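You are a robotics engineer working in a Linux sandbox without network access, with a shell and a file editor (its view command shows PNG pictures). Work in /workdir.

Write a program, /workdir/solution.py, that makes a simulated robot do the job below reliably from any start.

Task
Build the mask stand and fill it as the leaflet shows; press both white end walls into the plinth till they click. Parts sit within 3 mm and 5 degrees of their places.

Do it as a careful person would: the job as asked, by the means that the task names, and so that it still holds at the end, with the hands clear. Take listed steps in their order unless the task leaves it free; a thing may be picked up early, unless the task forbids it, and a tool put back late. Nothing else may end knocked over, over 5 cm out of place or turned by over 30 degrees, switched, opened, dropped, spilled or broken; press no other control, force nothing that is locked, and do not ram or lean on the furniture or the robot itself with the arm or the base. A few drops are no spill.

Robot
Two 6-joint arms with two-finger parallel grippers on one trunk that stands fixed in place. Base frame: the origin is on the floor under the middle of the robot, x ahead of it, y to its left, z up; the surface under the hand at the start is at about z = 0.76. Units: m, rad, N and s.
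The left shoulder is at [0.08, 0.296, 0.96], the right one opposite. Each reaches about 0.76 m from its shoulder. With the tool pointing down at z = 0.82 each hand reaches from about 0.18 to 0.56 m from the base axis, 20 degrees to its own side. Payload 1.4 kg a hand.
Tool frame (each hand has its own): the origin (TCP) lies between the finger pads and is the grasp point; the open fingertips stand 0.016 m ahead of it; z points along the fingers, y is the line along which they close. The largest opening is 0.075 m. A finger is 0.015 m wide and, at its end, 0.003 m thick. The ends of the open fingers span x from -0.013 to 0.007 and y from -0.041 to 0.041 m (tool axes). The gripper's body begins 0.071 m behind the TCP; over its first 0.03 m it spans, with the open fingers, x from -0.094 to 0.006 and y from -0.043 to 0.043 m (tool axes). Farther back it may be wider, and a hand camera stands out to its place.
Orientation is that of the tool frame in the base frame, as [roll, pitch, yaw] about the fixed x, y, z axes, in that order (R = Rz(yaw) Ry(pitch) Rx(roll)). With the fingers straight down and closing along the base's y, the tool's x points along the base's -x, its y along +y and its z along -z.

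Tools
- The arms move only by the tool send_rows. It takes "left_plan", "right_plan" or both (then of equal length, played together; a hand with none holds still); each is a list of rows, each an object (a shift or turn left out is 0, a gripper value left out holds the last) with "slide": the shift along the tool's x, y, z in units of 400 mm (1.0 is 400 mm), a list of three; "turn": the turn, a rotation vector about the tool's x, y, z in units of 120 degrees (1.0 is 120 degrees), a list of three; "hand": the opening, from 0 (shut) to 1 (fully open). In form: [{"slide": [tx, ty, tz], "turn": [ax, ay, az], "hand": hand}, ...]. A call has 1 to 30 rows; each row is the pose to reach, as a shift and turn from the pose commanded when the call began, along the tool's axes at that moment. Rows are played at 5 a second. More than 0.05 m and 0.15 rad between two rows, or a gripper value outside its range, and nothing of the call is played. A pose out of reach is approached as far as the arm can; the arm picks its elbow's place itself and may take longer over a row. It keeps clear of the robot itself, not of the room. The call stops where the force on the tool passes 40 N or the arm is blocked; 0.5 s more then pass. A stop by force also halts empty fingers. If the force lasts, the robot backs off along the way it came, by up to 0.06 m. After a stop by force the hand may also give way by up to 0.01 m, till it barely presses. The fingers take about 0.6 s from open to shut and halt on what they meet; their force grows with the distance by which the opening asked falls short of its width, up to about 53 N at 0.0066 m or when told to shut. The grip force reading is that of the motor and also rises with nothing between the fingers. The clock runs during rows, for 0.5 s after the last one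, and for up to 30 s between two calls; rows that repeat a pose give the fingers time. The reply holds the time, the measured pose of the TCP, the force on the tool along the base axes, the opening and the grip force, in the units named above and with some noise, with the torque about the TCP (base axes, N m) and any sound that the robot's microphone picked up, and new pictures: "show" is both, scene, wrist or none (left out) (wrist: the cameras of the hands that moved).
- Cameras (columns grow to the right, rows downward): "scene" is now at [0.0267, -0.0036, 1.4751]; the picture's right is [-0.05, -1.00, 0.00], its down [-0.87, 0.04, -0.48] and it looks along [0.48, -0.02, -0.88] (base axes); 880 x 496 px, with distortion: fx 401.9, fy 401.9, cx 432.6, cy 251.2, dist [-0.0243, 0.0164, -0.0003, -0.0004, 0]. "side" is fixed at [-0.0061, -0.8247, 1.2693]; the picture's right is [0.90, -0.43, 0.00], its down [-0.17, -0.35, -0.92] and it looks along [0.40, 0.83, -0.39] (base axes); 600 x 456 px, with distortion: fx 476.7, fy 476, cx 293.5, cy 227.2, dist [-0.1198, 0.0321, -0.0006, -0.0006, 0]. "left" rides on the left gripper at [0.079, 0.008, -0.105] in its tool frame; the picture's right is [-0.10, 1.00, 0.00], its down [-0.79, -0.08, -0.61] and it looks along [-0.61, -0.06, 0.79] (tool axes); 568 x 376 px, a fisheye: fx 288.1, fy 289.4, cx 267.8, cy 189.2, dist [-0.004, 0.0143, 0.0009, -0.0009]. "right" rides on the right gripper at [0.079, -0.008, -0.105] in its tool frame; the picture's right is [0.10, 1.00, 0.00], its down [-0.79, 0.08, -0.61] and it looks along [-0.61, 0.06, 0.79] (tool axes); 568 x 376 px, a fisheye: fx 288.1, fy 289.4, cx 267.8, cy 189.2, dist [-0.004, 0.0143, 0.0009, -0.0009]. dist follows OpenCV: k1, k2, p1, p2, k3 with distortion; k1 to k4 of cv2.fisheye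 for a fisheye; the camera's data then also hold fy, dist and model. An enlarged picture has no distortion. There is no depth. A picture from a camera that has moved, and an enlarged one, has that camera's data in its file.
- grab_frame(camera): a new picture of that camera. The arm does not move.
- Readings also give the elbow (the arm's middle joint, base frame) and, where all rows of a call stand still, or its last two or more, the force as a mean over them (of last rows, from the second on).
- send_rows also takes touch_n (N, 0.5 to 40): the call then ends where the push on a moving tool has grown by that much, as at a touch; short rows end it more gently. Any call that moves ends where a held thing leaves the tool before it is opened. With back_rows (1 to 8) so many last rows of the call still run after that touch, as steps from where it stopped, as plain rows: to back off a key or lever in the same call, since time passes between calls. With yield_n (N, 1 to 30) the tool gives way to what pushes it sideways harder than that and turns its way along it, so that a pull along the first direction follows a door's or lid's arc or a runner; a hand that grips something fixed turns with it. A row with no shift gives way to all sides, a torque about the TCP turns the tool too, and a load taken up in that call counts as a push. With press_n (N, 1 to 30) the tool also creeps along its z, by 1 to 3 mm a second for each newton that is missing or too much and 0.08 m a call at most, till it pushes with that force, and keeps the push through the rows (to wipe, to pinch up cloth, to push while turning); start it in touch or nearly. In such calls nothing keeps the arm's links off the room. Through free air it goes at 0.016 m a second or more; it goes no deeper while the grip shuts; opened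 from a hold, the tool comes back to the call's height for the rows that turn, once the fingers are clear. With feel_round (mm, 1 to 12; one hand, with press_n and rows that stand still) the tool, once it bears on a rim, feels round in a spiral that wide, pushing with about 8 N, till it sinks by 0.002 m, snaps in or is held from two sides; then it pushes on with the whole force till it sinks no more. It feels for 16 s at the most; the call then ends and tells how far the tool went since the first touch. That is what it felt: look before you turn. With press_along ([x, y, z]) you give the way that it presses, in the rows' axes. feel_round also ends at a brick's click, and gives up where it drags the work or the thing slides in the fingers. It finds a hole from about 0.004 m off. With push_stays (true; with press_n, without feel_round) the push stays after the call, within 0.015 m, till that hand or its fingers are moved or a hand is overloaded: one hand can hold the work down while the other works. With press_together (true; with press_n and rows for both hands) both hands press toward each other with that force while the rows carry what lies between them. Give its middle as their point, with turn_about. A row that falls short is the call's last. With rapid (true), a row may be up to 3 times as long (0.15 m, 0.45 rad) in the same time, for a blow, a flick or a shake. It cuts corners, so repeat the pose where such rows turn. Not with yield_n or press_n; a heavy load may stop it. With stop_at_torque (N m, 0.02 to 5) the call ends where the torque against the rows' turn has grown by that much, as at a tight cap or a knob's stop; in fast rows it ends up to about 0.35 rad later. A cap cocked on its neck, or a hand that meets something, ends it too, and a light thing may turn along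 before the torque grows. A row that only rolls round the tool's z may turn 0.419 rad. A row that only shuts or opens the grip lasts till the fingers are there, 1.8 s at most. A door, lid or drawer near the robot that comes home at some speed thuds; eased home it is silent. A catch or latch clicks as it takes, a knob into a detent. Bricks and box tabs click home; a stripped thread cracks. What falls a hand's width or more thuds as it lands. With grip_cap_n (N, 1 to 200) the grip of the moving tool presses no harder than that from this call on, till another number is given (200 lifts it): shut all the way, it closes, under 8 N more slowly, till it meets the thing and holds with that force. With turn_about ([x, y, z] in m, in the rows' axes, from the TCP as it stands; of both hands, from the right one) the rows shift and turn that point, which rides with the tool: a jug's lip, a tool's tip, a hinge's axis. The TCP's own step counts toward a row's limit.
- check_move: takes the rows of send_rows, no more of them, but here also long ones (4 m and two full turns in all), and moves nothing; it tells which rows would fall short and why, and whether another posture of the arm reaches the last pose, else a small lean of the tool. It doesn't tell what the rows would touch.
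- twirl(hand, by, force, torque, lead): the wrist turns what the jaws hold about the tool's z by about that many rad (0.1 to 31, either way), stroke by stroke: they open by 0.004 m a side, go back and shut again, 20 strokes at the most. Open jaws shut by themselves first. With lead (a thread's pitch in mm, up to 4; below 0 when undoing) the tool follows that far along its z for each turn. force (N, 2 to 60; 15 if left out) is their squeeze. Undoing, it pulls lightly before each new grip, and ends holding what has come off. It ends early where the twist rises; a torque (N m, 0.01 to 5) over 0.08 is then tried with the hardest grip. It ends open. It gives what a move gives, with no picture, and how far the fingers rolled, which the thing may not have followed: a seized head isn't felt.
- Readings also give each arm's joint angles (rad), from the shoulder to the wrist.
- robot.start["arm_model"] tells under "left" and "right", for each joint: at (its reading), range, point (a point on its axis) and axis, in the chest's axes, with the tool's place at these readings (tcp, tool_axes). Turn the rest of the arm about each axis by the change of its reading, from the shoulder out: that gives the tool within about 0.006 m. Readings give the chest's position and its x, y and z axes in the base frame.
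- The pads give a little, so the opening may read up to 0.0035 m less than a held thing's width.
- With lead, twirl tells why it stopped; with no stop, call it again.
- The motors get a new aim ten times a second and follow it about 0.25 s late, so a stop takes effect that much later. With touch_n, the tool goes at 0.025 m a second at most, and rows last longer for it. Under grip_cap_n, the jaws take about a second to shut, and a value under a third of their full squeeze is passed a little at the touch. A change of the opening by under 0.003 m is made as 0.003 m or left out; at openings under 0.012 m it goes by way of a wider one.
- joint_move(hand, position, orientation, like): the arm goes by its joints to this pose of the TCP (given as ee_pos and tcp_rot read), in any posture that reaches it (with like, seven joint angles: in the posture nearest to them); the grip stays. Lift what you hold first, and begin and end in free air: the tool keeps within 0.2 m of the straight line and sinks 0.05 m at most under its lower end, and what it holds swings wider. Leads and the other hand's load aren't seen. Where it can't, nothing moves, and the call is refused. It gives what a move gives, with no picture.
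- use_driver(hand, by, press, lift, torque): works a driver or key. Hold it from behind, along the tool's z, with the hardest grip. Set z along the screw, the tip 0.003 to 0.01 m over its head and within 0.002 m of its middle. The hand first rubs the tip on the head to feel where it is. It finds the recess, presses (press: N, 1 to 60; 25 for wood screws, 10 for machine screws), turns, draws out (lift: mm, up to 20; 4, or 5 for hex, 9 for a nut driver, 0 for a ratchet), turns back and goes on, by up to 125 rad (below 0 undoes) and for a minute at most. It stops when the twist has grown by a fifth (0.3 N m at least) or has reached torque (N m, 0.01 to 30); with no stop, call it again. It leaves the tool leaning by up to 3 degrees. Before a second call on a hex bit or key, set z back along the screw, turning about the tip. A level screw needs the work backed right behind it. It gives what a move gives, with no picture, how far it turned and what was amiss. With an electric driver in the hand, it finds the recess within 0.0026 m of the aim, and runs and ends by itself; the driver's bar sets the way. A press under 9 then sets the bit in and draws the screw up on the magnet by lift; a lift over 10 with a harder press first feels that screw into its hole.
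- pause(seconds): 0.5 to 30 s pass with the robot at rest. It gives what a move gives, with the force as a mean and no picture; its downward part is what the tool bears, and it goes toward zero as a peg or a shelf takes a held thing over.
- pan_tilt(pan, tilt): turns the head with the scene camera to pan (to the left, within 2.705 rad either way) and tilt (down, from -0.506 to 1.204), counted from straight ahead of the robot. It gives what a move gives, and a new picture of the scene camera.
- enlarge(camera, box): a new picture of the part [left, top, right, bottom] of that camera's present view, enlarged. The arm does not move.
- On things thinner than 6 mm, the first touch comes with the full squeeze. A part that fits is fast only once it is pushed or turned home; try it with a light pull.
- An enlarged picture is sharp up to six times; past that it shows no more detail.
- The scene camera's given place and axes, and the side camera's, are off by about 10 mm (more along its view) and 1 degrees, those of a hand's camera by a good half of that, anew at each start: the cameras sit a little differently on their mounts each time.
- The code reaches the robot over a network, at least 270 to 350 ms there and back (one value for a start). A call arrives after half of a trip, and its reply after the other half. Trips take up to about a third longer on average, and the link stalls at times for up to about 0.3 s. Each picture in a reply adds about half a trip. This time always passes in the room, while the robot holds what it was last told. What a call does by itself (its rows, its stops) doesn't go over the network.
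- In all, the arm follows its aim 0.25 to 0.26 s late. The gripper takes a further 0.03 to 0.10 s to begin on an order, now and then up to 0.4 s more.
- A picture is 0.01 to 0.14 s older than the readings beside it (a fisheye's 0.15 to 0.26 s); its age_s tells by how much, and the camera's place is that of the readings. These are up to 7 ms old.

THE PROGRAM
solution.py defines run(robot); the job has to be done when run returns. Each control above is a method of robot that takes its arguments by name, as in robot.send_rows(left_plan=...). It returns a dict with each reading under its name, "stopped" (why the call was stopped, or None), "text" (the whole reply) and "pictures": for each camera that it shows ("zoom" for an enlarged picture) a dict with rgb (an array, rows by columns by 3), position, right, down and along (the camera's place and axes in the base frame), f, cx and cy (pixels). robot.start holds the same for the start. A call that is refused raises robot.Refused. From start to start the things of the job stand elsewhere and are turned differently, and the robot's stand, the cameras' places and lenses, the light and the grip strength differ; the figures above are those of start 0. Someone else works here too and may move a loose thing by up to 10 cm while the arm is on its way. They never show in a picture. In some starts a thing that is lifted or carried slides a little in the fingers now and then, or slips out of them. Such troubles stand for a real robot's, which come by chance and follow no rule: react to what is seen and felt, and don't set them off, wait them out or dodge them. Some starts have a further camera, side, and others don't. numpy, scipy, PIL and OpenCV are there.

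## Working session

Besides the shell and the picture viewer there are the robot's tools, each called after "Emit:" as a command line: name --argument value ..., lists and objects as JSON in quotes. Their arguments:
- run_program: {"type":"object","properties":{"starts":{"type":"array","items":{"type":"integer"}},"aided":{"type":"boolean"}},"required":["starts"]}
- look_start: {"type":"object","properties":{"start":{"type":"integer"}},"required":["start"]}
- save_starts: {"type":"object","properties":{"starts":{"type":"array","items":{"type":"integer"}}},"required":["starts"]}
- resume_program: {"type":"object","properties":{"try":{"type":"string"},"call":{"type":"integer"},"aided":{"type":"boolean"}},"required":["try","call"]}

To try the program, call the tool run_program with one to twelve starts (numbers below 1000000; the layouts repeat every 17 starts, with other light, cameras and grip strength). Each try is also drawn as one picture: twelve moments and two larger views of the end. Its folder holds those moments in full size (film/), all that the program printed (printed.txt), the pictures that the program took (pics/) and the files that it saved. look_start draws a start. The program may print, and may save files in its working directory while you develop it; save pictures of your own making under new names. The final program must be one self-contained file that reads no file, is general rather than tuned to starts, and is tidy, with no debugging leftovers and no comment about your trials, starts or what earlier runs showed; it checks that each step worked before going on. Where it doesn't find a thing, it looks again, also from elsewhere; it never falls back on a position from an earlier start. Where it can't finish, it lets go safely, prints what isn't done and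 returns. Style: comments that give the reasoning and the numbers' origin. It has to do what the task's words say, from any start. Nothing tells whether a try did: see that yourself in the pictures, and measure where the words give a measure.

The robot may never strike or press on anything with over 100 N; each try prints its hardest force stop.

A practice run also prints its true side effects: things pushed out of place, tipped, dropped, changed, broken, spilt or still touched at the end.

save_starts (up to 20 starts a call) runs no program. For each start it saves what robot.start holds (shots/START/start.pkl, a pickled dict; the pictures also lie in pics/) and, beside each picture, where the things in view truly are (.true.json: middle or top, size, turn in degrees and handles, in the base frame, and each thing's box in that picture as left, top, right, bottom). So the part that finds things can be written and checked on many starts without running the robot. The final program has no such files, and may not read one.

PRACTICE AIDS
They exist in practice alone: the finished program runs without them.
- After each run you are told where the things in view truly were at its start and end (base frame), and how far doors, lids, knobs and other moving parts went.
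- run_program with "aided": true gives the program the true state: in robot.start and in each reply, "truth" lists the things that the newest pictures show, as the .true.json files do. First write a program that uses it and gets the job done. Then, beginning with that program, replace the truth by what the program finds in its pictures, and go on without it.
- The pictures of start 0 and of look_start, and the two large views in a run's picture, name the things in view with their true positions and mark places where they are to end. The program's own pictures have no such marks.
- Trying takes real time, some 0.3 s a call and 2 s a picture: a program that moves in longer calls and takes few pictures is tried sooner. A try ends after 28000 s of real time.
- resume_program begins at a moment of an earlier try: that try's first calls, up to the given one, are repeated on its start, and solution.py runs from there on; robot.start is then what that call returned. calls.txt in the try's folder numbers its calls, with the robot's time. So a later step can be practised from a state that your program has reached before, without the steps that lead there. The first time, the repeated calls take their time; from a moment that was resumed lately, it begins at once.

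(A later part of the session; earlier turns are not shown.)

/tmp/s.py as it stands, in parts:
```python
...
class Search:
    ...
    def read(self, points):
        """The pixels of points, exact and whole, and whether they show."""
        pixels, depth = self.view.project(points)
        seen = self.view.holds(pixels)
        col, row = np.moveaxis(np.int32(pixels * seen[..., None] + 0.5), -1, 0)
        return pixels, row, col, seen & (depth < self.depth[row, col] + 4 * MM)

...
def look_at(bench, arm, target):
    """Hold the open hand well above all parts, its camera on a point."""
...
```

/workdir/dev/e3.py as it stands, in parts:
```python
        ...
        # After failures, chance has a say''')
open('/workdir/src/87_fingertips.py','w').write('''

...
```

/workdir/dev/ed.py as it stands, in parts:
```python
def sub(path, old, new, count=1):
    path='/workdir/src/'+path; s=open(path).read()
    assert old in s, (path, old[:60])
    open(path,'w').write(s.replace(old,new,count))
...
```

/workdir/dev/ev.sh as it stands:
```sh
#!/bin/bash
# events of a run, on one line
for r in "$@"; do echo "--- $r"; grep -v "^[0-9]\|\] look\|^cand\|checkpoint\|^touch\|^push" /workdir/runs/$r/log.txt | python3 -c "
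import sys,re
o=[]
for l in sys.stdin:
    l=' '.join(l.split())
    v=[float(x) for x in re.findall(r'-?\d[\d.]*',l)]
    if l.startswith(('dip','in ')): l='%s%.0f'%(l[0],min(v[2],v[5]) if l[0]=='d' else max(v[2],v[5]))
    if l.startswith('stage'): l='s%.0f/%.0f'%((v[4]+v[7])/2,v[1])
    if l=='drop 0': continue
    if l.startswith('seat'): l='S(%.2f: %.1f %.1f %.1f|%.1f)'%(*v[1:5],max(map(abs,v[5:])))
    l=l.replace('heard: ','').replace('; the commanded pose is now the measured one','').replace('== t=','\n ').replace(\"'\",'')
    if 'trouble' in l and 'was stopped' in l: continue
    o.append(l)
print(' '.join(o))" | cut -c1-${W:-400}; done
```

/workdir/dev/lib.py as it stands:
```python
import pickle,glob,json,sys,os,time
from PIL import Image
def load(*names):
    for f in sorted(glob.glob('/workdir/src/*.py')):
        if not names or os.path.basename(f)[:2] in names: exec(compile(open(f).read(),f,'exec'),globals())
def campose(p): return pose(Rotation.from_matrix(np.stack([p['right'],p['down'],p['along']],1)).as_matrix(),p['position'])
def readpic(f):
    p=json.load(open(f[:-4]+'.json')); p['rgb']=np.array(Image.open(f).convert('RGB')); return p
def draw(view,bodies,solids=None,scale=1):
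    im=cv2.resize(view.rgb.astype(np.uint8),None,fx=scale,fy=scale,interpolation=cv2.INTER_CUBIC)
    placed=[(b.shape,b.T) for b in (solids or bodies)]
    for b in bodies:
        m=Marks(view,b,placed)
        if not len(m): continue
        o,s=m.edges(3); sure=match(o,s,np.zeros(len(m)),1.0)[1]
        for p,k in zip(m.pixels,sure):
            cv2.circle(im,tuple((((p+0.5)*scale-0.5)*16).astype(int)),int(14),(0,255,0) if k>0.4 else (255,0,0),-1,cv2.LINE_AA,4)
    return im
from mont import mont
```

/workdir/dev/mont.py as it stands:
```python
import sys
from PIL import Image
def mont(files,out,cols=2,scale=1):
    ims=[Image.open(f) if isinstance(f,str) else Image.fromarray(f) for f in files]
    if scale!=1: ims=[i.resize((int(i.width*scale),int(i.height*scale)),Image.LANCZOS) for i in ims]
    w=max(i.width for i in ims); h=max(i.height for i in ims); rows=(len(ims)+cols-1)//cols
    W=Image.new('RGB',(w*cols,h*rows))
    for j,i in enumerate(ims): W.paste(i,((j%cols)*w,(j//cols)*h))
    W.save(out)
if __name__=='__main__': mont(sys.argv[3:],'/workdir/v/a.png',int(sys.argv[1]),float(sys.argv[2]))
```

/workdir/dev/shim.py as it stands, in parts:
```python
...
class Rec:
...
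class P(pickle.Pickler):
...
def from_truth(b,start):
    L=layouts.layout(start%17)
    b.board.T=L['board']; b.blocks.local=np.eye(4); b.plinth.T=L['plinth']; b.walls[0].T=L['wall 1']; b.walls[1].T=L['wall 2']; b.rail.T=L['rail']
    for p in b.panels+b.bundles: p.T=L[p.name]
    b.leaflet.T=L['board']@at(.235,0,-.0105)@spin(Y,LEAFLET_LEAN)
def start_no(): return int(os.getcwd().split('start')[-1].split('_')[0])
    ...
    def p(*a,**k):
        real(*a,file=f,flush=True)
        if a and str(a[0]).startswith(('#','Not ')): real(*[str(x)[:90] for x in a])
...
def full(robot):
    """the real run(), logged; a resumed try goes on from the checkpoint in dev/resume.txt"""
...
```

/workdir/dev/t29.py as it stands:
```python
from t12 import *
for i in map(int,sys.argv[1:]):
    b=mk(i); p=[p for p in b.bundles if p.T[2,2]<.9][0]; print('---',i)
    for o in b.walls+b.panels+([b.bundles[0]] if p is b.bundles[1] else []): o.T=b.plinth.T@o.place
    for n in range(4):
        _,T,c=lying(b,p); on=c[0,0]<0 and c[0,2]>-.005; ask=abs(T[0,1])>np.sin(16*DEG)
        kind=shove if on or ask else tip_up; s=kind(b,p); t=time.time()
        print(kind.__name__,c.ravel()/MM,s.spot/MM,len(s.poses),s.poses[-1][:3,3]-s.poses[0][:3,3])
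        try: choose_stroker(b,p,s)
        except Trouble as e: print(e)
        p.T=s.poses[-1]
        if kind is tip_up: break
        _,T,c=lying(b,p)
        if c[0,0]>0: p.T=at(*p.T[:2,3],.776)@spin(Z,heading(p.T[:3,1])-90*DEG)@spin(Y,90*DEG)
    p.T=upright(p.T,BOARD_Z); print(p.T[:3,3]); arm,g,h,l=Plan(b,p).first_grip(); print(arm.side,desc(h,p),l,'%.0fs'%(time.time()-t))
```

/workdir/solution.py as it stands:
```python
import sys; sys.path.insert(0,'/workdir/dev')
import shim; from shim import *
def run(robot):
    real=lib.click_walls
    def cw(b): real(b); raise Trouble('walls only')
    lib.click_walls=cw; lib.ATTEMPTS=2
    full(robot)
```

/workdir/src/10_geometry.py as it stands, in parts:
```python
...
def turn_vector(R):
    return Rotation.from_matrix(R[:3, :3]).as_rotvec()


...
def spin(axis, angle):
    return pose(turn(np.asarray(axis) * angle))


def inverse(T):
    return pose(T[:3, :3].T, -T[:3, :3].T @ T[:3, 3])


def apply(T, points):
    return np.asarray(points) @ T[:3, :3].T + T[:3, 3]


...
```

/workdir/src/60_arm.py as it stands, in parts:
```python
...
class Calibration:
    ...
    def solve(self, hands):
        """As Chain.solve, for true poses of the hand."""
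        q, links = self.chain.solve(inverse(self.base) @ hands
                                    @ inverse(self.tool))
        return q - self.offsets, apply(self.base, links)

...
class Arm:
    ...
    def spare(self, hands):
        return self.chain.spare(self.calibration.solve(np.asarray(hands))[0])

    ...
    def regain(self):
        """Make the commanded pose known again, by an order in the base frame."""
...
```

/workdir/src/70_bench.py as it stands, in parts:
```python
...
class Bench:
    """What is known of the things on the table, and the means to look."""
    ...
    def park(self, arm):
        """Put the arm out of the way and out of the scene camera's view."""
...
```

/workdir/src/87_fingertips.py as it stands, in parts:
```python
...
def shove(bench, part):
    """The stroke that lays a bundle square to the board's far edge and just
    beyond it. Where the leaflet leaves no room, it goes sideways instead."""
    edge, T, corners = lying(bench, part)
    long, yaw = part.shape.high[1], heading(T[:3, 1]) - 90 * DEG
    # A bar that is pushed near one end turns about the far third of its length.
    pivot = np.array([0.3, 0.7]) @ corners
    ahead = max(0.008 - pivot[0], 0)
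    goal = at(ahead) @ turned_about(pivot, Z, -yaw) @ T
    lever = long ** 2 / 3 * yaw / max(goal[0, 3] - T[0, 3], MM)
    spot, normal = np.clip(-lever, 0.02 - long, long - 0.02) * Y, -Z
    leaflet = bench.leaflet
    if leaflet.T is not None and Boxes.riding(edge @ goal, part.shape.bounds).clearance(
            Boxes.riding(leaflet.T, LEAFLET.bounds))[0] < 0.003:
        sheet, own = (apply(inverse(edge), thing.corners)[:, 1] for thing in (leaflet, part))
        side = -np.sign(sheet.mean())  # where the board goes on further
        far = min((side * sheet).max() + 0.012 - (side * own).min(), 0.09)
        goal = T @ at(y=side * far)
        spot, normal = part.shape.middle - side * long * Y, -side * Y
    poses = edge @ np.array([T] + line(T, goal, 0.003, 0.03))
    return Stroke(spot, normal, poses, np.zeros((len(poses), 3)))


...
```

View /workdir/v/a.png

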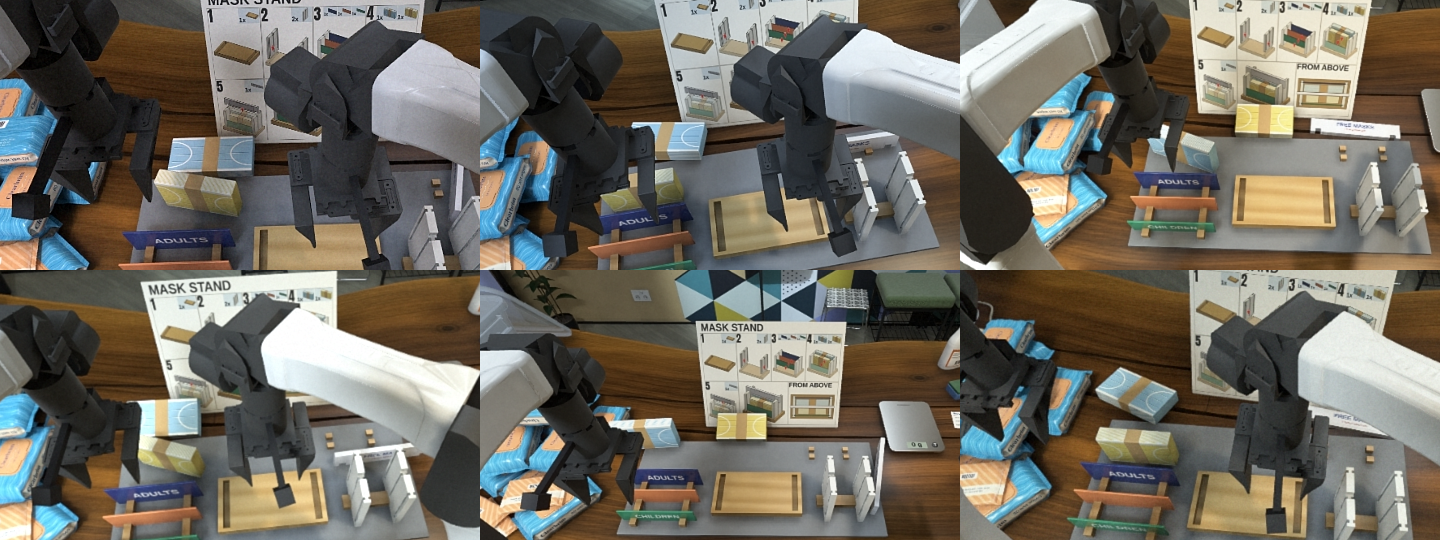

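```bash
cd /workdir/dev; python3 - <<'E'
from ed import *
sub('87_fingertips.py','''side = -np.sign(sheet.mean())  # where the board goes on further''','''side = np.copysign(1, own.mean() - sheet.mean())  # the leaflet's nearer end''')
s=open('shim.py').read()
s=s.replace("at(.235,0,-.0105)@spin(Y,LEAFLET_LEAN)","at(*{0:(.255,-.06),5:(.245,-.02),12:(.245,-.04),13:(.25,.013),15:(.24,-.036),16:(.25,-.08)}.get(start%17,(.25,-.06)),-.0105)@spin(Y,LEAFLET_LEAN)")
open('shim.py','w').write(s)
E
cat ed.py; python3 t29.py 0 5 12 13 15 16
```

```text
def sub(path, old, new, count=1):
    path='/workdir/src/'+path; s=open(path).read()
    assert old in s, (path, old[:60])
    open(path,'w').write(s.replace(old,new,count))
def between(path,a,b,new):
    path='/workdir/src/'+path; s=open(path).read(); i=s.index(a); j=s.index(b,i) if b else len(s)
    open(path,'w').write(s[:i]+new+s[j:])
--- 0
tip_up [ -0.  114.5 -10.5  -0.  289.5 -10.5] [-3.  0. 92.] 48 [-0.01  0.   -0.01]
stroker left 2.9 [ 0.28 -0.19 -0.94] [ 0.1   0.98 -0.17]
[0.51 0.18 0.77]
plan blue bundle 2.2
left y15 d-1 sl-20 0 1s
--- 5
shove [-14.58 116.27   0.4   21.81 287.45   0.4 ] [  0.  -87.5  46. ] 31 [0.02 0.09 0.  ]
stroker left 1.5 [ 0.57  0.08 -0.82] [-0.77  0.4  -0.5 ]
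tip_up [  5.77 203.96 -10.5   42.16 375.13 -10.5 ] [-3.  0. 92.] 59 [-0.03  0.   -0.01]
stroker left 5.2 [ 0.48  0.15 -0.87] [-0.15 -0.96 -0.25]
[0.56 0.27 0.77]
plan blue bundle 6.7
left y-60 d35 sl20 -12 21s
--- 12
tip_up [  2.03 -33.31 -10.32   4.65 116.66 -10.32] [-3.  0. 85.] 48 [-0.01 -0.   -0.01]
stroker left 4.0 [ 0.42 -0.49 -0.77] [ 0.4   0.86 -0.32]
[0.56 0.02 0.77]
plan yellow bundle 2.6
left y15 d4 sl-50 0 1s
--- 13
tip_up [  7.72 155.6  -11.27  16.88 330.36 -11.27] [-3.  0. 92.] 51 [-0.01 -0.   -0.  ]
stroker left 1.4 [ 0.26 -0.01 -0.97] [-0.05 -1.   -0.  ]
[0.52 0.27 0.77]
plan blue bundle 2.1
left y0 d-1 sl-20 0 1s
--- 15
tip_up [  4.06 -25.   -11.67   4.06 125.   -11.67] [-3.  0. 85.] 48 [-0.  0. -0.]
stroker left 5.3 [ 0.74 -0.21 -0.64] [-0.28 -0.96 -0.  ]
[0.67 0.13 0.77]
plan yellow bundle 8.6
left y0 d22 sl-60 -24 8s
--- 16
shove [ -9.53 231.18  -1.25  61.65 391.05  -1.25] [ 0.  67.5  0. ] 15 [ 0.01 -0.    0.  ]
stroker left 1.2 [ 0.45  0.54 -0.71] [-0.45 -0.54 -0.71]
tip_up [ 41.41 220.59 -10.5   41.41 395.59 -10.5 ] [-3.  0. 92.] 61 [-0.05  0.   -0.01]
stroker left 4.0 [ 0.37  0.21 -0.91] [ 0.03 -0.98 -0.21]
[0.51 0.39 0.77]
plan blue bundle 2.0
left y0 d-1 sl20 0 1s
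```

```bash
cd /workdir/dev; python3 - <<'E'
from ed import *
sub('87_fingertips.py','np.clip(-lever, 0.02 - long','np.clip(lever, 0.02 - long')
E
cat > bundles.py <<'E'
import sys; sys.path.insert(0,'/workdir/dev')
import shim; from shim import *
def run(robot):
    real=lib.get_ready
    def gr(b):
        real(b); b.steps=[[p for p in b.bundles if p.T is None or p.T[2,2]<.7] or b.bundles]
    lib.get_ready=gr; lib.click_walls=lambda b:None; lib.ATTEMPTS=3
    full(robot)
E
cp bundles.py ../solution.py; python3 t29.py 16
```

```text
--- 16
shove [ -9.53 231.18  -1.25  61.65 391.05  -1.25] [ -0.  -67.5  -0. ] 15 [ 0.01 -0.    0.  ]
stroker left 1.1 [ 0.5  -0.29 -0.82] [-0.5  -0.87 -0.  ]
tip_up [ 41.41 220.59 -10.5   41.41 395.59 -10.5 ] [-3.  0. 92.] 61 [-0.05  0.   -0.01]
stroker left 4.0 [ 0.37  0.21 -0.91] [ 0.03 -0.98 -0.21]
[0.51 0.39 0.77]
plan blue bundle 2.0
left y0 d-1 sl20 0 1s
```

Emit:
run_program --starts '[17,22,29,30,32,33]'

```text
start 17: the program ran to its end; ended at 271 s after 91 calls; force stops 0; side effects: none; picture: runs/034_start17/film.png
truly, at the start (base frame, m): green panel middle [0.25, 0.218, 0.794], turned -90.0 degrees; orange panel middle [0.305, 0.217, 0.8], turned -90.0 degrees; blue panel middle [0.36, 0.217, 0.806], turned -90.0 degrees; yellow mask bundle middle [0.453, 0.19, 0.813], turned -103.0 degrees; blue mask bundle middle [0.566, 0.182, 0.776], turned -90.0 degrees; header rail middle [0.511, -0.326, 0.793], turned -16.0 degrees; grooved end wall middle [0.305, -0.21, 0.836], turned -90.0 degrees; grooved end wall middle [0.321, -0.294, 0.836], turned -87.0 degrees; mask stand plinth middle [0.325, -0.03, 0.782], turned -90.0 degrees; grey parts board middle [0.365, -0.02, 0.773], turned -90.0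 degrees; wet wipe pack middle [0.284, 0.488, 0.785], turned -40.0 degrees; wet wipe pack middle [0.452, 0.509, 0.836], turned -7.0 degrees; travel wipe sachet middle [0.303, 0.538, 0.815], turned -78.0 degrees; wet wipe pack middle [0.558, 0.462, 0.785], turned -4.0 degrees; wet wipe pack middle [0.364, 0.559, 0.785], turned -37.0 degrees; wet wipe pack middle [0.542, 0.565, 0.876], turned -88.0 degrees
truly, at the end (base frame, m): green panel middle [0.25, 0.217, 0.794], turned -90.0 degrees; orange panel middle [0.305, 0.217, 0.8], turned -90.0 degrees; blue panel middle [0.36, 0.217, 0.806], turned -90.0 degrees; yellow mask bundle middle [0.453, 0.19, 0.813], turned -103.0 degrees; blue mask bundle middle [0.348, -0.03, 0.839], turned -90.0 degrees; header rail middle [0.511, -0.326, 0.793], turned -16.0 degrees; grooved end wall middle [0.305, -0.21, 0.836], turned -90.0 degrees; grooved end wall middle [0.321, -0.294, 0.836], turned -87.0 degrees; travel wipe sachet middle [0.303, 0.538, 0.815], turned -78.0 degrees; wet wipe pack middle [0.284, 0.488, 0.785], turned -40.0 degrees; wet wipe pack middle [0.452, 0.509, 0.836], turned -7.0 degrees; wet wipe pack middle [0.364, 0.559, 0.785], turned -37.0 degrees; wet wipe pack middle [0.447, 0.648, 0.834], turned -165.0 degrees; wet wipe pack middle [0.542, 0.565, 0.876], turned -88.0 degrees; travel wipe sachet middle [0.233, 0.666, 0.766], turned -126.0 degrees; travel wipe sachet middle [0.253, 0.697, 0.778], turned -114.0 degrees
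truly, parts that move: kitchen scale tare button slides from 0 (shut) to 2 (open) mm: -0 at the start, -0 to -0 on the way, -0 at the end
Not done: the left wall is not in its place.
Not done: the right wall is not in its place.
Not done: the blue panel is not in its place.
Not done: the orange panel is not in its place.
Not done: the green panel is not in its place.
Not done: the yellow bundle is not in its place.
Not done: the header rail is not in its place.
Not done: not both walls were heard to click and stay so.
# end t=270 real=326 calls=91

start 22: the program ran to its end; ended at 381 s after 124 calls; force stops 0; side effects: none; picture: runs/034_start22/film.png
truly, at the start (base frame, m): green panel middle [0.3, 0.217, 0.794], turned -90.0 degrees; orange panel middle [0.355, 0.217, 0.8], turned -90.0 degrees; blue panel middle [0.41, 0.217, 0.806], turned -90.0 degrees; yellow mask bundle middle [0.473, 0.215, 0.813], turned -90.0 degrees; blue mask bundle middle [0.62, 0.171, 0.782], turned -102.0 degrees; header rail middle [0.52, -0.23, 0.793], turned -90.0 degrees; grooved end wall middle [0.355, -0.21, 0.836], turned -90.0 degrees; grooved end wall middle [0.355, -0.295, 0.836], turned -90.0 degrees; mask stand plinth middle [0.375, -0.03, 0.782], turned -90.0 degrees; grey parts board middle [0.415, -0.02, 0.773], turned -90.0 degrees; wet wipe pack middle [0.334, 0.488, 0.785], turned -40.0 degrees; travel wipe sachet middle [0.353, 0.538, 0.815], turned -78.0 degrees; wet wipe pack middle [0.502, 0.509, 0.836], turned -7.0 degrees; wet wipe pack middle [0.414, 0.559, 0.785], turned -37.0 degrees; wet wipe pack middle [0.608, 0.462, 0.785], turned -4.0 degrees
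truly, at the end (base frame, m): green panel middle [0.299, 0.217, 0.794], turned -90.0 degrees; orange panel middle [0.354, 0.217, 0.8], turned -90.0 degrees; blue panel middle [0.409, 0.217, 0.806], turned -90.0 degrees; yellow mask bundle middle [0.47, 0.215, 0.813], turned -91.0 degrees; blue mask bundle middle [0.398, -0.03, 0.839], turned -90.0 degrees; header rail middle [0.52, -0.23, 0.793], turned -90.0 degrees; grooved end wall middle [0.355, -0.21, 0.836], turned -90.0 degrees; grooved end wall middle [0.355, -0.295, 0.836], turned -90.0 degrees; travel wipe sachet middle [0.353, 0.538, 0.815], turned -78.0 degrees; wet wipe pack middle [0.334, 0.488, 0.785], turned -40.0 degrees; wet wipe pack middle [0.414, 0.559, 0.785], turned -37.0 degrees; wet wipe pack middle [0.502, 0.509, 0.836], turned -7.0 degrees; travel wipe sachet middle [0.283, 0.666, 0.766], turned -126.0 degrees; travel wipe sachet middle [0.303, 0.697, 0.778], turned -114.0 degrees; wet wipe pack middle [0.497, 0.648, 0.834], turned -165.0 degrees; wet wipe pack middle [0.464, 0.656, 0.785], turned -33.0 degrees
truly, parts that move: kitchen scale tare button slides from 0 (shut) to 2 (open) mm: -0 at the start, -0 to -0 on the way, -0 at the end
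Not done: the left wall is not in its place.
Not done: the right wall is not in its place.
Not done: the blue panel is not in its place.
Not done: the orange panel is not in its place.
Not done: the green panel is not in its place.
Not done: the yellow bundle is not in its place.
Not done: the header rail is not in its place.
Not done: not both walls were heard to click and stay so.
# end t=380 real=427 calls=124

start 29: the program ran to its end; ended at 382 s after 134 calls; force stops 0; side effects: none; picture: runs/034_start29/film.png
truly, at the start (base frame, m): green panel middle [0.3, 0.218, 0.794], turned -90.0 degrees; orange panel middle [0.355, 0.218, 0.8], turned -90.0 degrees; blue panel middle [0.41, 0.218, 0.806], turned -90.0 degrees; yellow mask bundle middle [0.612, 0.022, 0.784], turned -91.0 degrees; blue mask bundle middle [0.499, 0.218, 0.817], turned -111.0 degrees; header rail middle [0.607, -0.22, 0.766], turned 85.0 degrees; grooved end wall middle [0.355, -0.21, 0.836], turned -90.0 degrees; grooved end wall middle [0.355, -0.295, 0.836], turned -90.0 degrees; mask stand plinth middle [0.375, -0.03, 0.782], turned -90.0 degrees; grey parts board middle [0.415, -0.02, 0.773], turned -90.0 degrees; wet wipe pack middle [0.334, 0.488, 0.785], turned -40.0 degrees; travel wipe sachet middle [0.353, 0.538, 0.815], turned -78.0 degrees; wet wipe pack middle [0.502, 0.509, 0.836], turned -7.0 degrees; wet wipe pack middle [0.414, 0.559, 0.785], turned -37.0 degrees; wet wipe pack middle [0.608, 0.462, 0.785], turned -4.0 degrees; wet wipe pack middle [0.592, 0.565, 0.876], turned -88.0 degrees
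truly, at the end (base frame, m): green panel middle [0.3, 0.217, 0.794], turned -90.0 degrees; orange panel middle [0.355, 0.217, 0.8], turned -90.0 degrees; blue panel middle [0.41, 0.217, 0.806], turned -90.0 degrees; yellow mask bundle middle [0.35, -0.029, 0.835], turned -89.0 degrees; blue mask bundle middle [0.499, 0.218, 0.817], turned -111.0 degrees; header rail middle [0.607, -0.22, 0.766], turned 85.0 degrees; grooved end wall middle [0.355, -0.21, 0.836], turned -90.0 degrees; grooved end wall middle [0.355, -0.295, 0.836], turned -90.0 degrees; travel wipe sachet middle [0.353, 0.538, 0.815], turned -78.0 degrees; wet wipe pack middle [0.334, 0.488, 0.785], turned -40.0 degrees; wet wipe pack middle [0.414, 0.559, 0.785], turned -37.0 degrees; wet wipe pack middle [0.502, 0.509, 0.836], turned -7.0 degrees; travel wipe sachet middle [0.283, 0.666, 0.766], turned -126.0 degrees; travel wipe sachet middle [0.303, 0.697, 0.778], turned -114.0 degrees; wet wipe pack middle [0.497, 0.648, 0.834], turned -165.0 degrees; wet wipe pack middle [0.592, 0.565, 0.876], turned -88.0 degrees
truly, parts that move: kitchen scale tare button slides from 0 (shut) to 2 (open) mm: -0 at the start, -0 to -0 on the way, -0 at the end
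Not done: the left wall is not in its place.
Not done: the right wall is not in its place.
Not done: the blue panel is not in its place.
Not done: the orange panel is not in its place.
Not done: the green panel is not in its place.
Not done: the blue bundle is not in its place.
Not done: the header rail is not in its place.
Not done: not both walls were heard to click and stay so.
# end t=381 real=464 calls=134

start 30: the program ran to its end; ended at 362 s after 115 calls; force stops 0; side effects: none; picture: runs/034_start30/film.png
truly, at the start (base frame, m): green panel middle [0.25, 0.267, 0.794], turned -90.0 degrees; orange panel middle [0.305, 0.267, 0.8], turned -90.0 degrees; blue panel middle [0.36, 0.267, 0.806], turned -90.0 degrees; yellow mask bundle middle [0.447, 0.244, 0.813], turned 69.0 degrees; blue mask bundle middle [0.57, 0.271, 0.79], turned 87.0 degrees; header rail middle [0.413, -0.248, 0.793], turned 92.0 degrees; grooved end wall middle [0.305, -0.16, 0.836], turned -90.0 degrees; grooved end wall middle [0.305, -0.245, 0.836], turned -90.0 degrees; mask stand plinth middle [0.325, 0.02, 0.782], turned -90.0 degrees; grey parts board middle [0.365, 0.03, 0.773], turned -90.0 degrees; wet wipe pack middle [0.284, 0.538, 0.785], turned -40.0 degrees; travel wipe sachet middle [0.303, 0.588, 0.815], turned -78.0 degrees; wet wipe pack middle [0.452, 0.559, 0.836], turned -7.0 degrees; wet wipe pack middle [0.364, 0.609, 0.785], turned -37.0 degrees; wet wipe pack middle [0.558, 0.512, 0.785], turned -4.0 degrees; wet wipe pack middle [0.542, 0.615, 0.876], turned -88.0 degrees
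truly, at the end (base frame, m): green panel middle [0.25, 0.267, 0.794], turned -90.0 degrees; orange panel middle [0.305, 0.267, 0.8], turned -90.0 degrees; blue panel middle [0.36, 0.267, 0.806], turned -90.0 degrees; yellow mask bundle middle [0.447, 0.244, 0.813], turned 69.0 degrees; blue mask bundle middle [0.348, 0.02, 0.839], turned -90.0 degrees; header rail middle [0.413, -0.248, 0.793], turned 92.0 degrees; grooved end wall middle [0.305, -0.16, 0.836], turned -90.0 degrees; grooved end wall middle [0.305, -0.245, 0.836], turned -90.0 degrees; travel wipe sachet middle [0.303, 0.588, 0.815], turned -78.0 degrees; wet wipe pack middle [0.284, 0.538, 0.785], turned -40.0 degrees; wet wipe pack middle [0.452, 0.559, 0.836], turned -7.0 degrees; wet wipe pack middle [0.364, 0.609, 0.785], turned -37.0 degrees; wet wipe pack middle [0.542, 0.615, 0.876], turned -88.0 degrees; kitchen scale tare button middle [0.504, -0.505, 0.779], slid to -0.0 (shut 0.0, open 0.002); wet wipe pack middle [0.447, 0.698, 0.834], turned -165.0 degrees; travel wipe sachet middle [0.233, 0.716, 0.766], turned -126.0 degrees
truly, parts that move: kitchen scale tare button slides from 0 (shut) to 2 (open) mm: -0 at the start, -0 to -0 on the way, -0 at the end
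Not done: the left wall is not in its place.
Not done: the right wall is not in its place.
Not done: the blue panel is not in its place.
Not done: the orange panel is not in its place.
Not done: the green panel is not in its place.
Not done: the yellow bundle is not in its place.
Not done: the header rail is not in its place.
Not done: not both walls were heard to click and stay so.
# end t=361 real=435 calls=115

start 32: the program ran to its end; ended at 366 s after 116 calls; force stops 0; side effects: none; picture: runs/034_start32/film.png
truly, at the start (base frame, m): green panel middle [0.4, 0.317, 0.794], turned -90.0 degrees; orange panel middle [0.455, 0.317, 0.8], turned -90.0 degrees; blue panel middle [0.51, 0.318, 0.806], turned -90.0 degrees; yellow mask bundle middle [0.708, 0.13, 0.789], turned -90.0 degrees; blue mask bundle middle [0.654, 0.405, 0.817], turned -85.0 degrees; header rail middle [0.535, -0.258, 0.793], turned -14.0 degrees; grooved end wall middle [0.455, -0.11, 0.836], turned -90.0 degrees; grooved end wall middle [0.455, -0.195, 0.836], turned -90.0 degrees; mask stand plinth middle [0.475, 0.07, 0.782], turned -90.0 degrees; grey parts board middle [0.515, 0.08, 0.773], turned -90.0 degrees; kitchen scale tare button middle [0.654, -0.455, 0.779], slid to -0.0 (shut 0.0, open 0.002); wet wipe pack middle [0.434, 0.588, 0.785], turned -40.0 degrees; packing card middle [0.6, -0.61, 0.76], turned -86.0 degrees; travel wipe sachet middle [0.453, 0.638, 0.815], turned -78.0 degrees
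truly, at the end (base frame, m): green panel middle [0.4, 0.317, 0.794], turned -90.0 degrees; orange panel middle [0.455, 0.317, 0.8], turned -90.0 degrees; blue panel middle [0.51, 0.317, 0.806], turned -90.0 degrees; yellow mask bundle middle [0.451, 0.071, 0.835], turned -89.0 degrees; blue mask bundle middle [0.653, 0.405, 0.817], turned -85.0 degrees; header rail middle [0.535, -0.258, 0.793], turned -14.0 degrees; grooved end wall middle [0.455, -0.11, 0.836], turned -90.0 degrees; grooved end wall middle [0.455, -0.195, 0.836], turned -90.0 degrees; wet wipe pack middle [0.434, 0.588, 0.785], turned -40.0 degrees; travel wipe sachet middle [0.453, 0.638, 0.815], turned -78.0 degrees; wet wipe pack middle [0.514, 0.659, 0.785], turned -37.0 degrees; wet wipe pack middle [0.602, 0.609, 0.836], turned -7.0 degrees; travel wipe sachet middle [0.383, 0.766, 0.766], turned -126.0 degrees; travel wipe sachet middle [0.403, 0.797, 0.778], turned -114.0 degrees; packing card middle [0.6, -0.61, 0.76], turned -86.0 degrees
truly, parts that move: kitchen scale tare button slides from 0 (shut) to 2 (open) mm: -0 at the start, -0 to -0 on the way, -0 at the end
Not done: the left wall is not in its place.
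Not done: the right wall is not in its place.
Not done: the blue panel is not in its place.
Not done: the orange panel is not in its place.
Not done: the green panel is not in its place.
Not done: the blue bundle is not in its place.
Not done: the header rail is not in its place.
Not done: not both walls were heard to click and stay so.
# end t=365 real=457 calls=116

start 33: the program ran to its end; ended at 59 s after 11 calls; force stops 0; side effects: none; picture: runs/034_start33/film.png
truly, at the start (base frame, m): green panel middle [0.25, 0.317, 0.794], turned -90.0 degrees; orange panel middle [0.305, 0.317, 0.8], turned -90.0 degrees; blue panel middle [0.36, 0.317, 0.806], turned -90.0 degrees; yellow mask bundle middle [0.423, 0.315, 0.813], turned -90.0 degrees; blue mask bundle middle [0.589, 0.372, 0.782], turned -114.0 degrees; header rail middle [0.562, -0.152, 0.766], turned 82.0 degrees; grooved end wall middle [0.305, -0.11, 0.836], turned -90.0 degrees; grooved end wall middle [0.305, -0.195, 0.836], turned -90.0 degrees; mask stand plinth middle [0.325, 0.07, 0.782], turned -90.0 degrees; grey parts board middle [0.365, 0.08, 0.773], turned -90.0 degrees; wet wipe pack middle [0.284, 0.588, 0.785], turned -40.0 degrees; travel wipe sachet middle [0.303, 0.638, 0.815], turned -78.0 degrees; wet wipe pack middle [0.452, 0.609, 0.836], turned -7.0 degrees; wet wipe pack middle [0.364, 0.659, 0.785], turned -37.0 degrees; wet wipe pack middle [0.558, 0.562, 0.785], turned -4.0 degrees
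truly, at the end (base frame, m): green panel middle [0.25, 0.317, 0.794], turned -90.0 degrees; orange panel middle [0.305, 0.317, 0.8], turned -90.0 degrees; blue panel middle [0.36, 0.317, 0.806], turned -90.0 degrees; yellow mask bundle middle [0.423, 0.315, 0.813], turned -90.0 degrees; blue mask bundle middle [0.589, 0.372, 0.782], turned -114.0 degrees; header rail middle [0.562, -0.152, 0.766], turned 82.0 degrees; grooved end wall middle [0.305, -0.11, 0.836], turned -90.0 degrees; grooved end wall middle [0.305, -0.195, 0.836], turned -90.0 degrees; wet wipe pack middle [0.284, 0.588, 0.785], turned -40.0 degrees; travel wipe sachet middle [0.303, 0.638, 0.815], turned -78.0 degrees; wet wipe pack middle [0.452, 0.609, 0.836], turned -7.0 degrees; wet wipe pack middle [0.364, 0.659, 0.785], turned -37.0 degrees; kitchen scale tare button middle [0.504, -0.455, 0.779], slid to -0.0 (shut 0.0, open 0.002); packing card middle [0.45, -0.61, 0.76], turned -86.0 degrees; wet wipe pack middle [0.542, 0.665, 0.876], turned -87.0 degrees; wet wipe pack middle [0.447, 0.748, 0.834], turned -165.0 degrees
truly, parts that move: kitchen scale tare button slides from 0 (shut) to 2 (open) mm: -0 at the start, -0 to -0 on the way, -0 at the end
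Not finished: the left arm was stopped: out of reach.
Not done: the left wall is not in its place.
Not done: the right wall is not in its place.
Not done: the blue panel is not in its place.
Not done: the orange panel is not in its place.
Not done: the green panel is not in its place.
Not done: the yellow bundle is not in its place.
Not done: the blue bundle is not in its place.
Not done: the header rail is not in its place.
Not done: not both walls were heard to click and stay so.
# end t=59 real=109 calls=11
```

```bash
cd /workdir/dev; W=600 ./ev.sh 034_start17 034_start22 034_start29 034_start30 034_start32; tail -12 ../runs/034_start33/log.txt | cut -c1-260; cat ../runs/034_start33/calls.txt | cut -c1-200
```

```text
--- 034_start17

 72 [left wall] lying [ 1.21 115.72 -12.7 1.51 290.72 -12.8 ] [ 1. -0. 0.02] stroker left 2.9 [ 0.29 -0.19 -0.94] [ 0.08 0.98 -0.17] start [ 0.63 -0.3 1.46] start [0.91 0.21 3.07] start [-1.45 -0.74 -2.34] end [ 6.65 -0.33 0.93] 
 124 [left wall] plan blue bundle 1.4 d-8 i-11 s74/0 s45/0 s18/0 s3/1 S(0.92: 1.2 -0.8 -0.2|0.8) S(0.92: 0.2 -0.1 -0.2|0.2) S(0.95: -0.5 -0.2 -0.2|0.5) Not done: the left wall is not in its place. Not done: the right wall is not in its place. Not done: the blue panel is not in its place. Not done: the orange panel is not in its place. Not done: the green panel is not in its place. Not done: the yellow bundle is not in its place. Not done: the header rail is not in its place. Not done: not both walls were heard to click and stay so. # end t=270 real=326 calls=91
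--- 034_start22

 72 [left wall] lying [-12.2 115.91 -0.37 23.69 287.16 -3.25] [ 0.97 -0.21 -0.11] stroker right 1.6 [ 0.39 0.78 -0.5 ] [ 0.66 -0.61 -0.43] start [-0.34 0.05 -0.2 ] end [ 1.43 -1.03 3.16] 
 112 [left wall] lying [ 5.1 198.97 -10.81 44.56 369.46 -10.87] [ 0.97 -0.23 -0.02] stroker left 5.8 [ 0.5 -0.02 -0.87] [ 0.04 1. -0. ] start [1.35 0.04 3.38] start [ 0.49 -0.26 -0.2 ] end [-1.95 0.08 -6.63] 
 165 [left wall] lying [ -0.22 193.95 -11.06 -0.22 368.95 -11.02] [ 1. -0. -0.01] stroker left 4.1 [ 0.42 -0.02 -0.91] [-0.04 -1. -0. ] start [-1.21 -0.04 -2.96] start [-0.43 0.17 0.07] end [ 4.71 0.39 -0.02] 
 213 [left wall] plan blue bundle 1.8 d-14 i-12 s67/0 s39/0 s16/4 s4/5 S(0.94: 0.4 -0.9 -0.3|0.6) S(0.95: 1.2 -1.0 -0.3|0.2) S(0.94: 1.1 0.0 -0.3|0.2) S(0.97: 0.7 -0.1 -0.3|0.2) Not done: the left wall is not in its place. Not done: the right wall is not in its place. Not done: the blue panel is not in its place. Not done: the orange panel is not in its place. Not done: the green panel is not in its place. Not done: the yellow bundle is not in its place. Not done: the header rail is not in its place. Not done: not both walls were heard to click and stay so. # end t=380 real=427 calls=124
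--- 034_start29

 73 [left wall] lying [ -4.59 -33.05 -6.81 -1.21 116.91 -7.49] [ 1. -0.02 0.09] stroker left 4.8 [ 0.42 -0.48 -0.77] [ 0.4 0.86 -0.32] trouble the left arm cant reach that far 
 101 [left wall] lying [ -3.45 -32.95 -8.83 -0.48 117.02 -8.81] [ 0.99 -0.02 0.11] stroker left 5.4 [ 0.47 -0.53 -0.71] [ 0.42 0.84 -0.35] start [ 8.02 -5.01 21.34] start [-1.4 1.47 -1.71] start [-0.72 0.57 -4.1 ] end [10.41 0.34 6.01] 
 150 [left wall] plan yellow bundle 2.3 d-5 i-7 s28/1 s2/0 S(0.89: 1.2 0.5 -0.4|0.2) S(0.83: 0.9 0.6 -0.4|0.1) S(0.80: 1.4 0.1 -0.1|0.9) S(0.82: 0.3 2.9 -0.1|0.2) S(0.80: 1.8 -0.6 -0.1|0.2) S(0.78: 0.0 1.0 -0.0|0.2) S(0.92: -1.0 0.9 -0.0|1.3) Not done: the left wall is not in its place. Not done: the right wall is not in its place. Not done: the blue panel is not in its place. Not done: the orange panel is not in its place. Not done: the green panel is not in its place. Not done: the blue bundle is not in its place. Not done: the header rail is not in its place. Not done: not both walls were h
--- 034_start30

 73 [left wall] lying [ 11.51 156.87 -14.11 18.22 331.73 -12.8 ] [ 0.95 -0.04 0.32] stroker left 1.5 [ 0.26 -0.01 -0.97] [-0.03 -1. -0. ] start [ 0.53 1.39 -1.35] start [-0.87 1.09 -3.13] start [ 0.25 0.11 -0.15] end [ 2.69 -1.63 0.7 ] 
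 123 [left wall] lying [ 2.07 156.35 -10.22 9.81 331.18 -10.02] [ 0.99 -0.04 0.15] stroker left 1.8 [ 0.17 -0.01 -0.98] [-0.03 -1. -0. ] start [-0.46 0.57 0.18] end [ 8.62 -1.04 4.06] 
 165 [left wall] lying [ 0.08 156.05 -9.69 9.06 330.82 -10.21] [ 0.99 -0.05 0.09] stroker left 2.2 [ 0.17 -0.01 -0.98] [-0.03 -1. -0. ] start [-1.53 -0.19 -5.84] start [ 1.88 -0.18 3.11] start [-0.94 1.2 -3.74] end [ 3.15 -1.26 0.75] 
 213 [left wall] plan blue bundle 1.4 d-10 i-11 s75/0 s48/2 s22/3 s1/2 S(0.86: 2.0 -1.3 -0.6|0.2) S(0.89: -0.1 0.3 -0.6|0.2) S(0.93: -0.3 0.2 -0.1|0.3) Not done: the left wall is not in its place. Not done: the right wall is not in its place. Not done: the blue panel is not in its place. Not done: the orange panel is not in its place. Not done: the green panel is not in its place. Not done: the yellow bundle is not in its place. Not done: the header rail is not in its place. Not done: not both walls were heard to click and stay so. # end t=361 real=435 calls=115
--- 034_start32

 67 [left wall] lying [ 4.04 125.29 -11.07 5.77 -24.68 -13.08] [0.93 0.01 0.37] stroker left 5.0 [ 0.49 -0.72 -0.5 ] [ 0.58 0.69 -0.43] start [ 0.11 -0.22 -1.14] end [ 5.15 -0.59 3.3 ] 
 112 [left wall] lying [ 4. 126.42 -11.87 5.44 -23.55 -14.05] [0.97 0.01 0.26] stroker left 7.6 [ 0.76 0.06 -0.64] [ 0.08 -1. -0. ] start [ 3.73 -1.26 5.63] start [-0.5 0.14 -1.55] end [3.15 2.4 0.94] 
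 163 [left wall] plan yellow bundle 8.3 d-8 i-10 s29/4 s5/6 S(0.88: 1.1 0.6 -0.3|0.2) S(0.83: -1.6 0.8 -0.3|0.8) S(0.86: 1.7 0.9 -0.3|0.2) S(0.83: 0.4 0.9 -0.3|0.2) S(0.88: -0.2 0.8 -0.2|0.5) Not done: the left wall is not in its place. Not done: the right wall is not in its place. Not done: the blue panel is not in its place. Not done: the orange panel is not in its place. Not done: the green panel is not in its place. Not done: the blue bundle is not in its place. Not done: the header rail is not in its place. Not done: not both walls were heard to click and stay so. # end t=365 real=457 cal
Not finished: the left arm was stopped: out of reach.
11 l f q [-0.68 -0.06  1.67  1.27  1.56 -0.07] move [-1004   639  -687   265    20     3] err [ 0  2 -1  1  3  2] sag [-1 -1  1  0 -2  0] [-0.1 0.4 -0.2 | 0.1 0.2 0.1] 
Not done: the left wall is not in its place.
Not done: the right wall is not in its place.
Not done: the blue panel is not in its place.
Not done: the orange panel is not in its place.
Not done: the green panel is not in its place.
Not done: the yellow bundle is not in its place.
Not done: the blue bundle is not in its place.
Not done: the header rail is not in its place.
Not done: not both walls were heard to click and stay so.
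# end t=59 real=109 calls=11
1 0.9 s joint_move
2 6.6 s send_rows
3 7.6 s joint_move
4 14.4 s send_rows
5 16.4 s send_rows
6 16.7 s enlarge
7 23.8 s enlarge
8 50.4 s send_rows
9 51.4 s joint_move
10 58.2 s send_rows
11 59.3 s send_rows
```

```bash
cd /workdir/dev; grep -v "^cand" ../runs/034_start33/log.txt | head -12| cut -c1-260; ls ../runs/034_start33; python3 - <<'E'
import pickle
s=pickle.load(open('/workdir/shots/16/start.pkl','rb')); print(s['arm_model']['left']['range'])
E
for r in 22 30 32; do grep -h "^[0-9]* . c" ../runs/034_start$r/log.txt | cut -c1-220 | head -9; echo; done
```

```text
2 l f q [-0.68 -0.06  1.67  1.27  1.55 -0.07] move [-703   35 -197  -88  -22  -88] err [ 2  0  0  0  0 -1] sag [-1  0  0  0  0  1] [0.4 -0.2 0.0 | 0.0 0.0 -0.2] 
5 r f q [-0.68 -0.06  1.68  1.27  1.55 -0.07] move [-1571  -618   621  -253   -26  -954] err [ 0  4  1 -1 -1 -2] sag [ 0 -2  0  0  0  1] [0.2 -0.2 -1.1 | 0.1 0.2 0.1] 
8 l f q [ 0.32 -0.7   2.36  1.    1.53 -0.07] move [1158 -746  806 -320  -27   -8] err [-155  107 -119   55    6    7] sag [-1  0  0  0  0  1] [20.1 20.1 19.0 | 1.1 2.2 9.4] 
Not finished: the left arm was stopped: out of reach.
11 l f q [-0.68 -0.06  1.67  1.27  1.56 -0.07] move [-1004   639  -687   265    20     3] err [ 0  2 -1  1  3  2] sag [-1 -1  1  0 -2  0] [-0.1 0.4 -0.2 | 0.1 0.2 0.1] 
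Not done: the left wall is not in its place.
Not done: the right wall is not in its place.
Not done: the blue panel is not in its place.
Not done: the orange panel is not in its place.
Not done: the green panel is not in its place.
Not done: the yellow bundle is not in its place.
Not done: the blue bundle is not in its place.
calls.txt
film
film.png
log.txt
pics
printed.txt
solution.py
trace.txt
[[-2.58309, 3.01942], [-1.53589, 2.05949], [0.0, 0.0], [0.03491, 3.05433], [-1.53589, 1.53589], [0.03491, 3.10669], [-2.05949, 2.05949]]
26 r c q [ 0.67  1.31  0.88 -0.08  1.21 -1.27] move [  94  228 -474  223   76   56] err [-1 -5 -3  9  4 -2] sag [-1 -2 -1  0 -1  1] [1.5 -1.1 3.2 | -0.2 -0.1 -0.2] 
27 r c q [ 0.66  1.29  0.97 -0.13  1.2  -1.27] move [-10 -35  87 -50 -14  -5] err [ 3 11  3 -4  2  4] sag [-1 -2 -1  0 -1  1] [-2.5 -0.1 -7.9 | -0.3 0.6 -0.1] 
28 r c q [ 0.64  1.13  1.22 -0.22  1.17 -1.29] move [ -29 -169  250  -85  -25  -19] err [ 1 10 -1  1  1  0] sag [-1 -2 -1  0 -1  1] [-1.5 -0.6 -6.7 | -0.4 0.5 0.0] 
40 l c q [ 0.21  0.51  1.74  0.36  1.69 -1.44] move [   3 -730  982 -228   -4    3] err [-2  5 -6 -5 -2 -3] sag [ 0  0 -3  1 -1  2] [2.5 0.1 0.2 | -0.1 -0.3 -0.1] 
41 l c q [ 0.21  0.49  1.72  0.4   1.69 -1.44] move [  2 -27 -20  29   8   1] err [-2  9 -1  8 -7  0] sag [ 0  0 -3  1 -1  2] [-1.9 0.5 -5.3 | -0.1 1.0 -0.0] 
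42 l c q [ 0.21  0.44  1.64  0.51  1.7  -1.44] move [  3 -53 -81 117   7   0] err [-2  3  2 -3 -2 -1] sag [ 0  0 -3  1 -1  2] [-0.0 0.9 -2.1 | -0.1 0.2 0.0] 
53 l c q [-0.01  0.54  1.65  0.47  1.57  1.5 ] move [  -5 -596  735 -119    0   -4] err [  0   0 -10 -25  -3   8] sag [ 1 -4  0 -4 -1  1] [8.8 -0.3 6.1 | -0.3 -2.0 0.4] 
54 l c q [-0.01  0.53  1.63  0.52  1.57  1.5 ] move [  0 -20 -17  50  -2  -6] err [ 1  7 -1  3  0 -1] sag [ 1 -4  0 -4 -1  1] [-0.9 -0.2 -3.2 | 0.0 0.5 -0.1] 
55 l c q [-0.01  0.49  1.55  0.64  1.57  1.49] move [  0 -44 -87 122   0   2] err [-1  0  5 -3 -1 -3] sag [ 1 -4  0 -4 -1  1] [-0.8 0.5 -1.4 | 0.0 0.1 -0.1] 

29 l c q [-0.06  0.49  1.66  0.68  1.51  1.45] move [ -19 -481  621 -122    0  -22] err [  5  -3 -10 -10  -4   8] sag [ 0 -4 -8  4 -1 -1] [5.9 -2.3 5.5 | -0.3 -1.3 0.1] 
30 l c q [-0.06  0.48  1.64  0.72  1.51  1.44] move [ -4 -14 -19  39  -2  -7] err [3 8 1 1 1 0] sag [ 0 -4 -8  4 -1 -1] [-1.2 -1.2 -3.7 | -0.0 0.6 -0.2] 
31 l c q [-0.06  0.41  1.59  0.84  1.51  1.44] move [ -5 -74 -42 106  -1  -2] err [  3   2 -13  13   2   1] sag [ 0 -4 -8  4 -1 -1] [0.3 -1.1 2.0 | 0.1 0.2 -0.1] 
40 l c q [-0.06  0.6   1.46  0.86  1.53  1.46] move [ -18 -574  797 -206    3  -20] err [  2  -5 -17 -22 -10   8] sag [ 1 -2 -6  4  1  2] [10.9 -1.8 8.4 | -0.5 -2.5 0.3] 
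41 l c q [-0.06  0.6   1.44  0.93  1.53  1.46] move [ -2 -10 -14  55   5  -8] err [  2   8 -12  12  -2   6] sag [ 1 -2 -6  4  1  2] [0.2 -1.4 -0.3 | -0.2 0.5 0.2] 
42 l c q [-0.06  0.54  1.39  1.03  1.53  1.45] move [ -3 -56 -51  99   2  -7] err [ 2  0  2  7 -2 -2] sag [ 1 -2 -6  4  1  2] [-2.2 -1.5 -0.7 | -0.1 0.5 -0.3] 
53 l c q [-0.06  0.57  1.5   0.85  1.52  1.45] move [ -19 -603  785 -174    1  -23] err [  4  -4 -10  -9  -3   6] sag [ 1 -8 -5  3  1  1] [5.6 -2.0 5.1 | -0.1 -1.3 0.1] 
54 l c q [-0.06  0.57  1.48  0.9   1.52  1.45] move [ -4 -12 -21  41  -3  -5] err [ 6  6 -6 11  3  3] sag [ 1 -8 -5  3  1  1] [-1.0 -2.2 -1.3 | 0.1 0.6 -0.1] 
55 l c q [-0.06  0.52  1.41  1.01  1.52  1.45] move [ -7 -54 -58 102  -3  -4] err [ 5  4 -8 10  3  5] sag [ 1 -8 -5  3  1  1] [-0.2 -1.7 -0.1 | 0.1 0.4 0.1] 

24 l c q [ 0.16  0.81  1.5  -0.12  0.9  -1.57] move [  25 -519  851 -306   26   26] err [ -1   0 -22 -28  -7 -15] sag [  0   3 -10   8   1  -1] [9.4 -2.2 14.6 | -0.3 -3.4 -0.7] 
25 l c q [ 0.16  0.8   1.49 -0.08  0.9  -1.56] move [  1 -27   4  39   2  11] err [ -1  16 -10   1   0  -7] sag [  0   3 -10   8   1  -1] [1.6 0.2 -5.5 | 0.3 0.1 -0.1] 
26 l c q [ 0.16  0.74  1.44  0.04  0.9  -1.56] move [  1 -75 -37 105   0   7] err [-2 11 -8 12 -1 -2] sag [  0   3 -10   8   1  -1] [0.2 0.8 -4.9 | 0.1 0.7 -0.0] 
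37 l c q [ 0.27  0.74  1.6  -0.11  1.78  1.78] move [  50 -536  828 -255   38   29] err [ -5  -4 -12 -28   1   7] sag [-1  0  0  3  1 -2] [8.4 0.8 13.0 | -0.9 -2.4 0.5] 
38 l c q [ 0.27  0.72  1.6  -0.08  1.78  1.78] move [  5 -23  -7  37  -1  -3] err [-4 12  1 -2  3  2] sag [-1  0  0  3  1 -2] [0.1 2.7 -7.2 | 0.2 0.6 0.4] 
39 l c q [0.27 0.66 1.54 0.04 1.79 1.78] move [  4 -72 -51 111  -3  -2] err [-3 10 -2  7  4 -2] sag [-1  0  0  3  1 -2] [-0.1 2.6 -6.5 | 0.4 0.8 0.3] 
68 l c q [ 0.44  0.52  1.38  0.99  1.19 -1.13] move [ -1   1  33 -32  -1  -2] err [ 1  0  3 -4  1  1] sag [-1 -4 -9  1 -3 -1] [0.0 -0.3 -0.6 | 0.0 -0.1 0.0] foot [460.6 69.2 847.0 | 0.0 0.0 0.0]
69 l c q [ 0.44  0.52  1.38  0.99  1.19 -1.14] move [-1  2  7 -7 -1 -1] err [ 1 -1 -1 -1  2  1] sag [-1 -4 -9  1 -3 -1] [0.5 -0.2 0.6 | 0.0 -0.2 0.0] foot [461.2 69.2 845.0 | 0.0 0.0 0.0]
72 l c q [ 0.44  0.54  1.46  0.89  1.19 -1.13] move [  -1   18   84 -100   -1    1] err [ 0 -7 -4  5  0  0] sag [-1 -4 -9  1 -3 -1] [0.3 -0.3 3.9 | -0.1 -0.3 -0.0] foot [461.1 69.1 820.8 | 0.0 0.0 0.0]
```

```bash
cd /workdir/dev; python3 mont.py 3 0.55 ../runs/034_start33/film/*0[7-9]*.png ../runs/034_start33/film/*1[0-1]*.png 2>&1 | tail -1; ls ../runs/034_start33/film; grep -h "out of reach" -r ../runs/*/log.txt | cut -c1-250 | sort | uniq -c | sort -rn | head; cat > ../solution.py <<'E'
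import sys; sys.path.insert(0,'/workdir/dev')
import shim; from shim import *
def run(robot):
    b=Bench(Rec(robot)); from_truth(b,33); b.leaflet.T=None
    for a in b.arms: b.park(a)
    try: look_at(b,b.left,apply(b.plinth.T,[0,.06,0]))
    except Trouble as e: print(b.left.reply['text'][:900])
    a=b.left; a.regain()
    # which folded postures does the robot refuse?
    rng=np.random.default_rng(0); out=[]
    while len(out)<500:
        T=at(rng.uniform(.14,.36),rng.uniform(-.05,.45),rng.uniform(.82,1.15))@spin(Z,rng.uniform(-1.5,1))@spin(Y,-rng.uniform(-.2,.8))@spin(Z,rng.uniform(-2,2))@DOWN
        q=a.chain.solve(T)[0]
        if a.chain.spare(q)[0]<.06: continue
        s=inverse(a.order)@T
        t=robot.check_move(left_plan=[{"slide":(s[:3,3]/.4).tolist(),"turn":(turn_vector(s)/(120*DEG)).tolist()}])['text']
        out.append((T,q[0],t))
    pickle.dump(out,open('chk.pkl','wb'))
E
```

```text
00_0s.png
01_7s.png
02_7s.png
03_14s.png
04_14s.png
05_24s.png
06_24s.png
07_50s.png
08_50s.png
09_58s.png
10_58s.png
11_59s.png
      1 Not finished: the left arm was stopped: out of reach.
      1                   f"{self.reply['stopped'] or 'out of reach'}")
```

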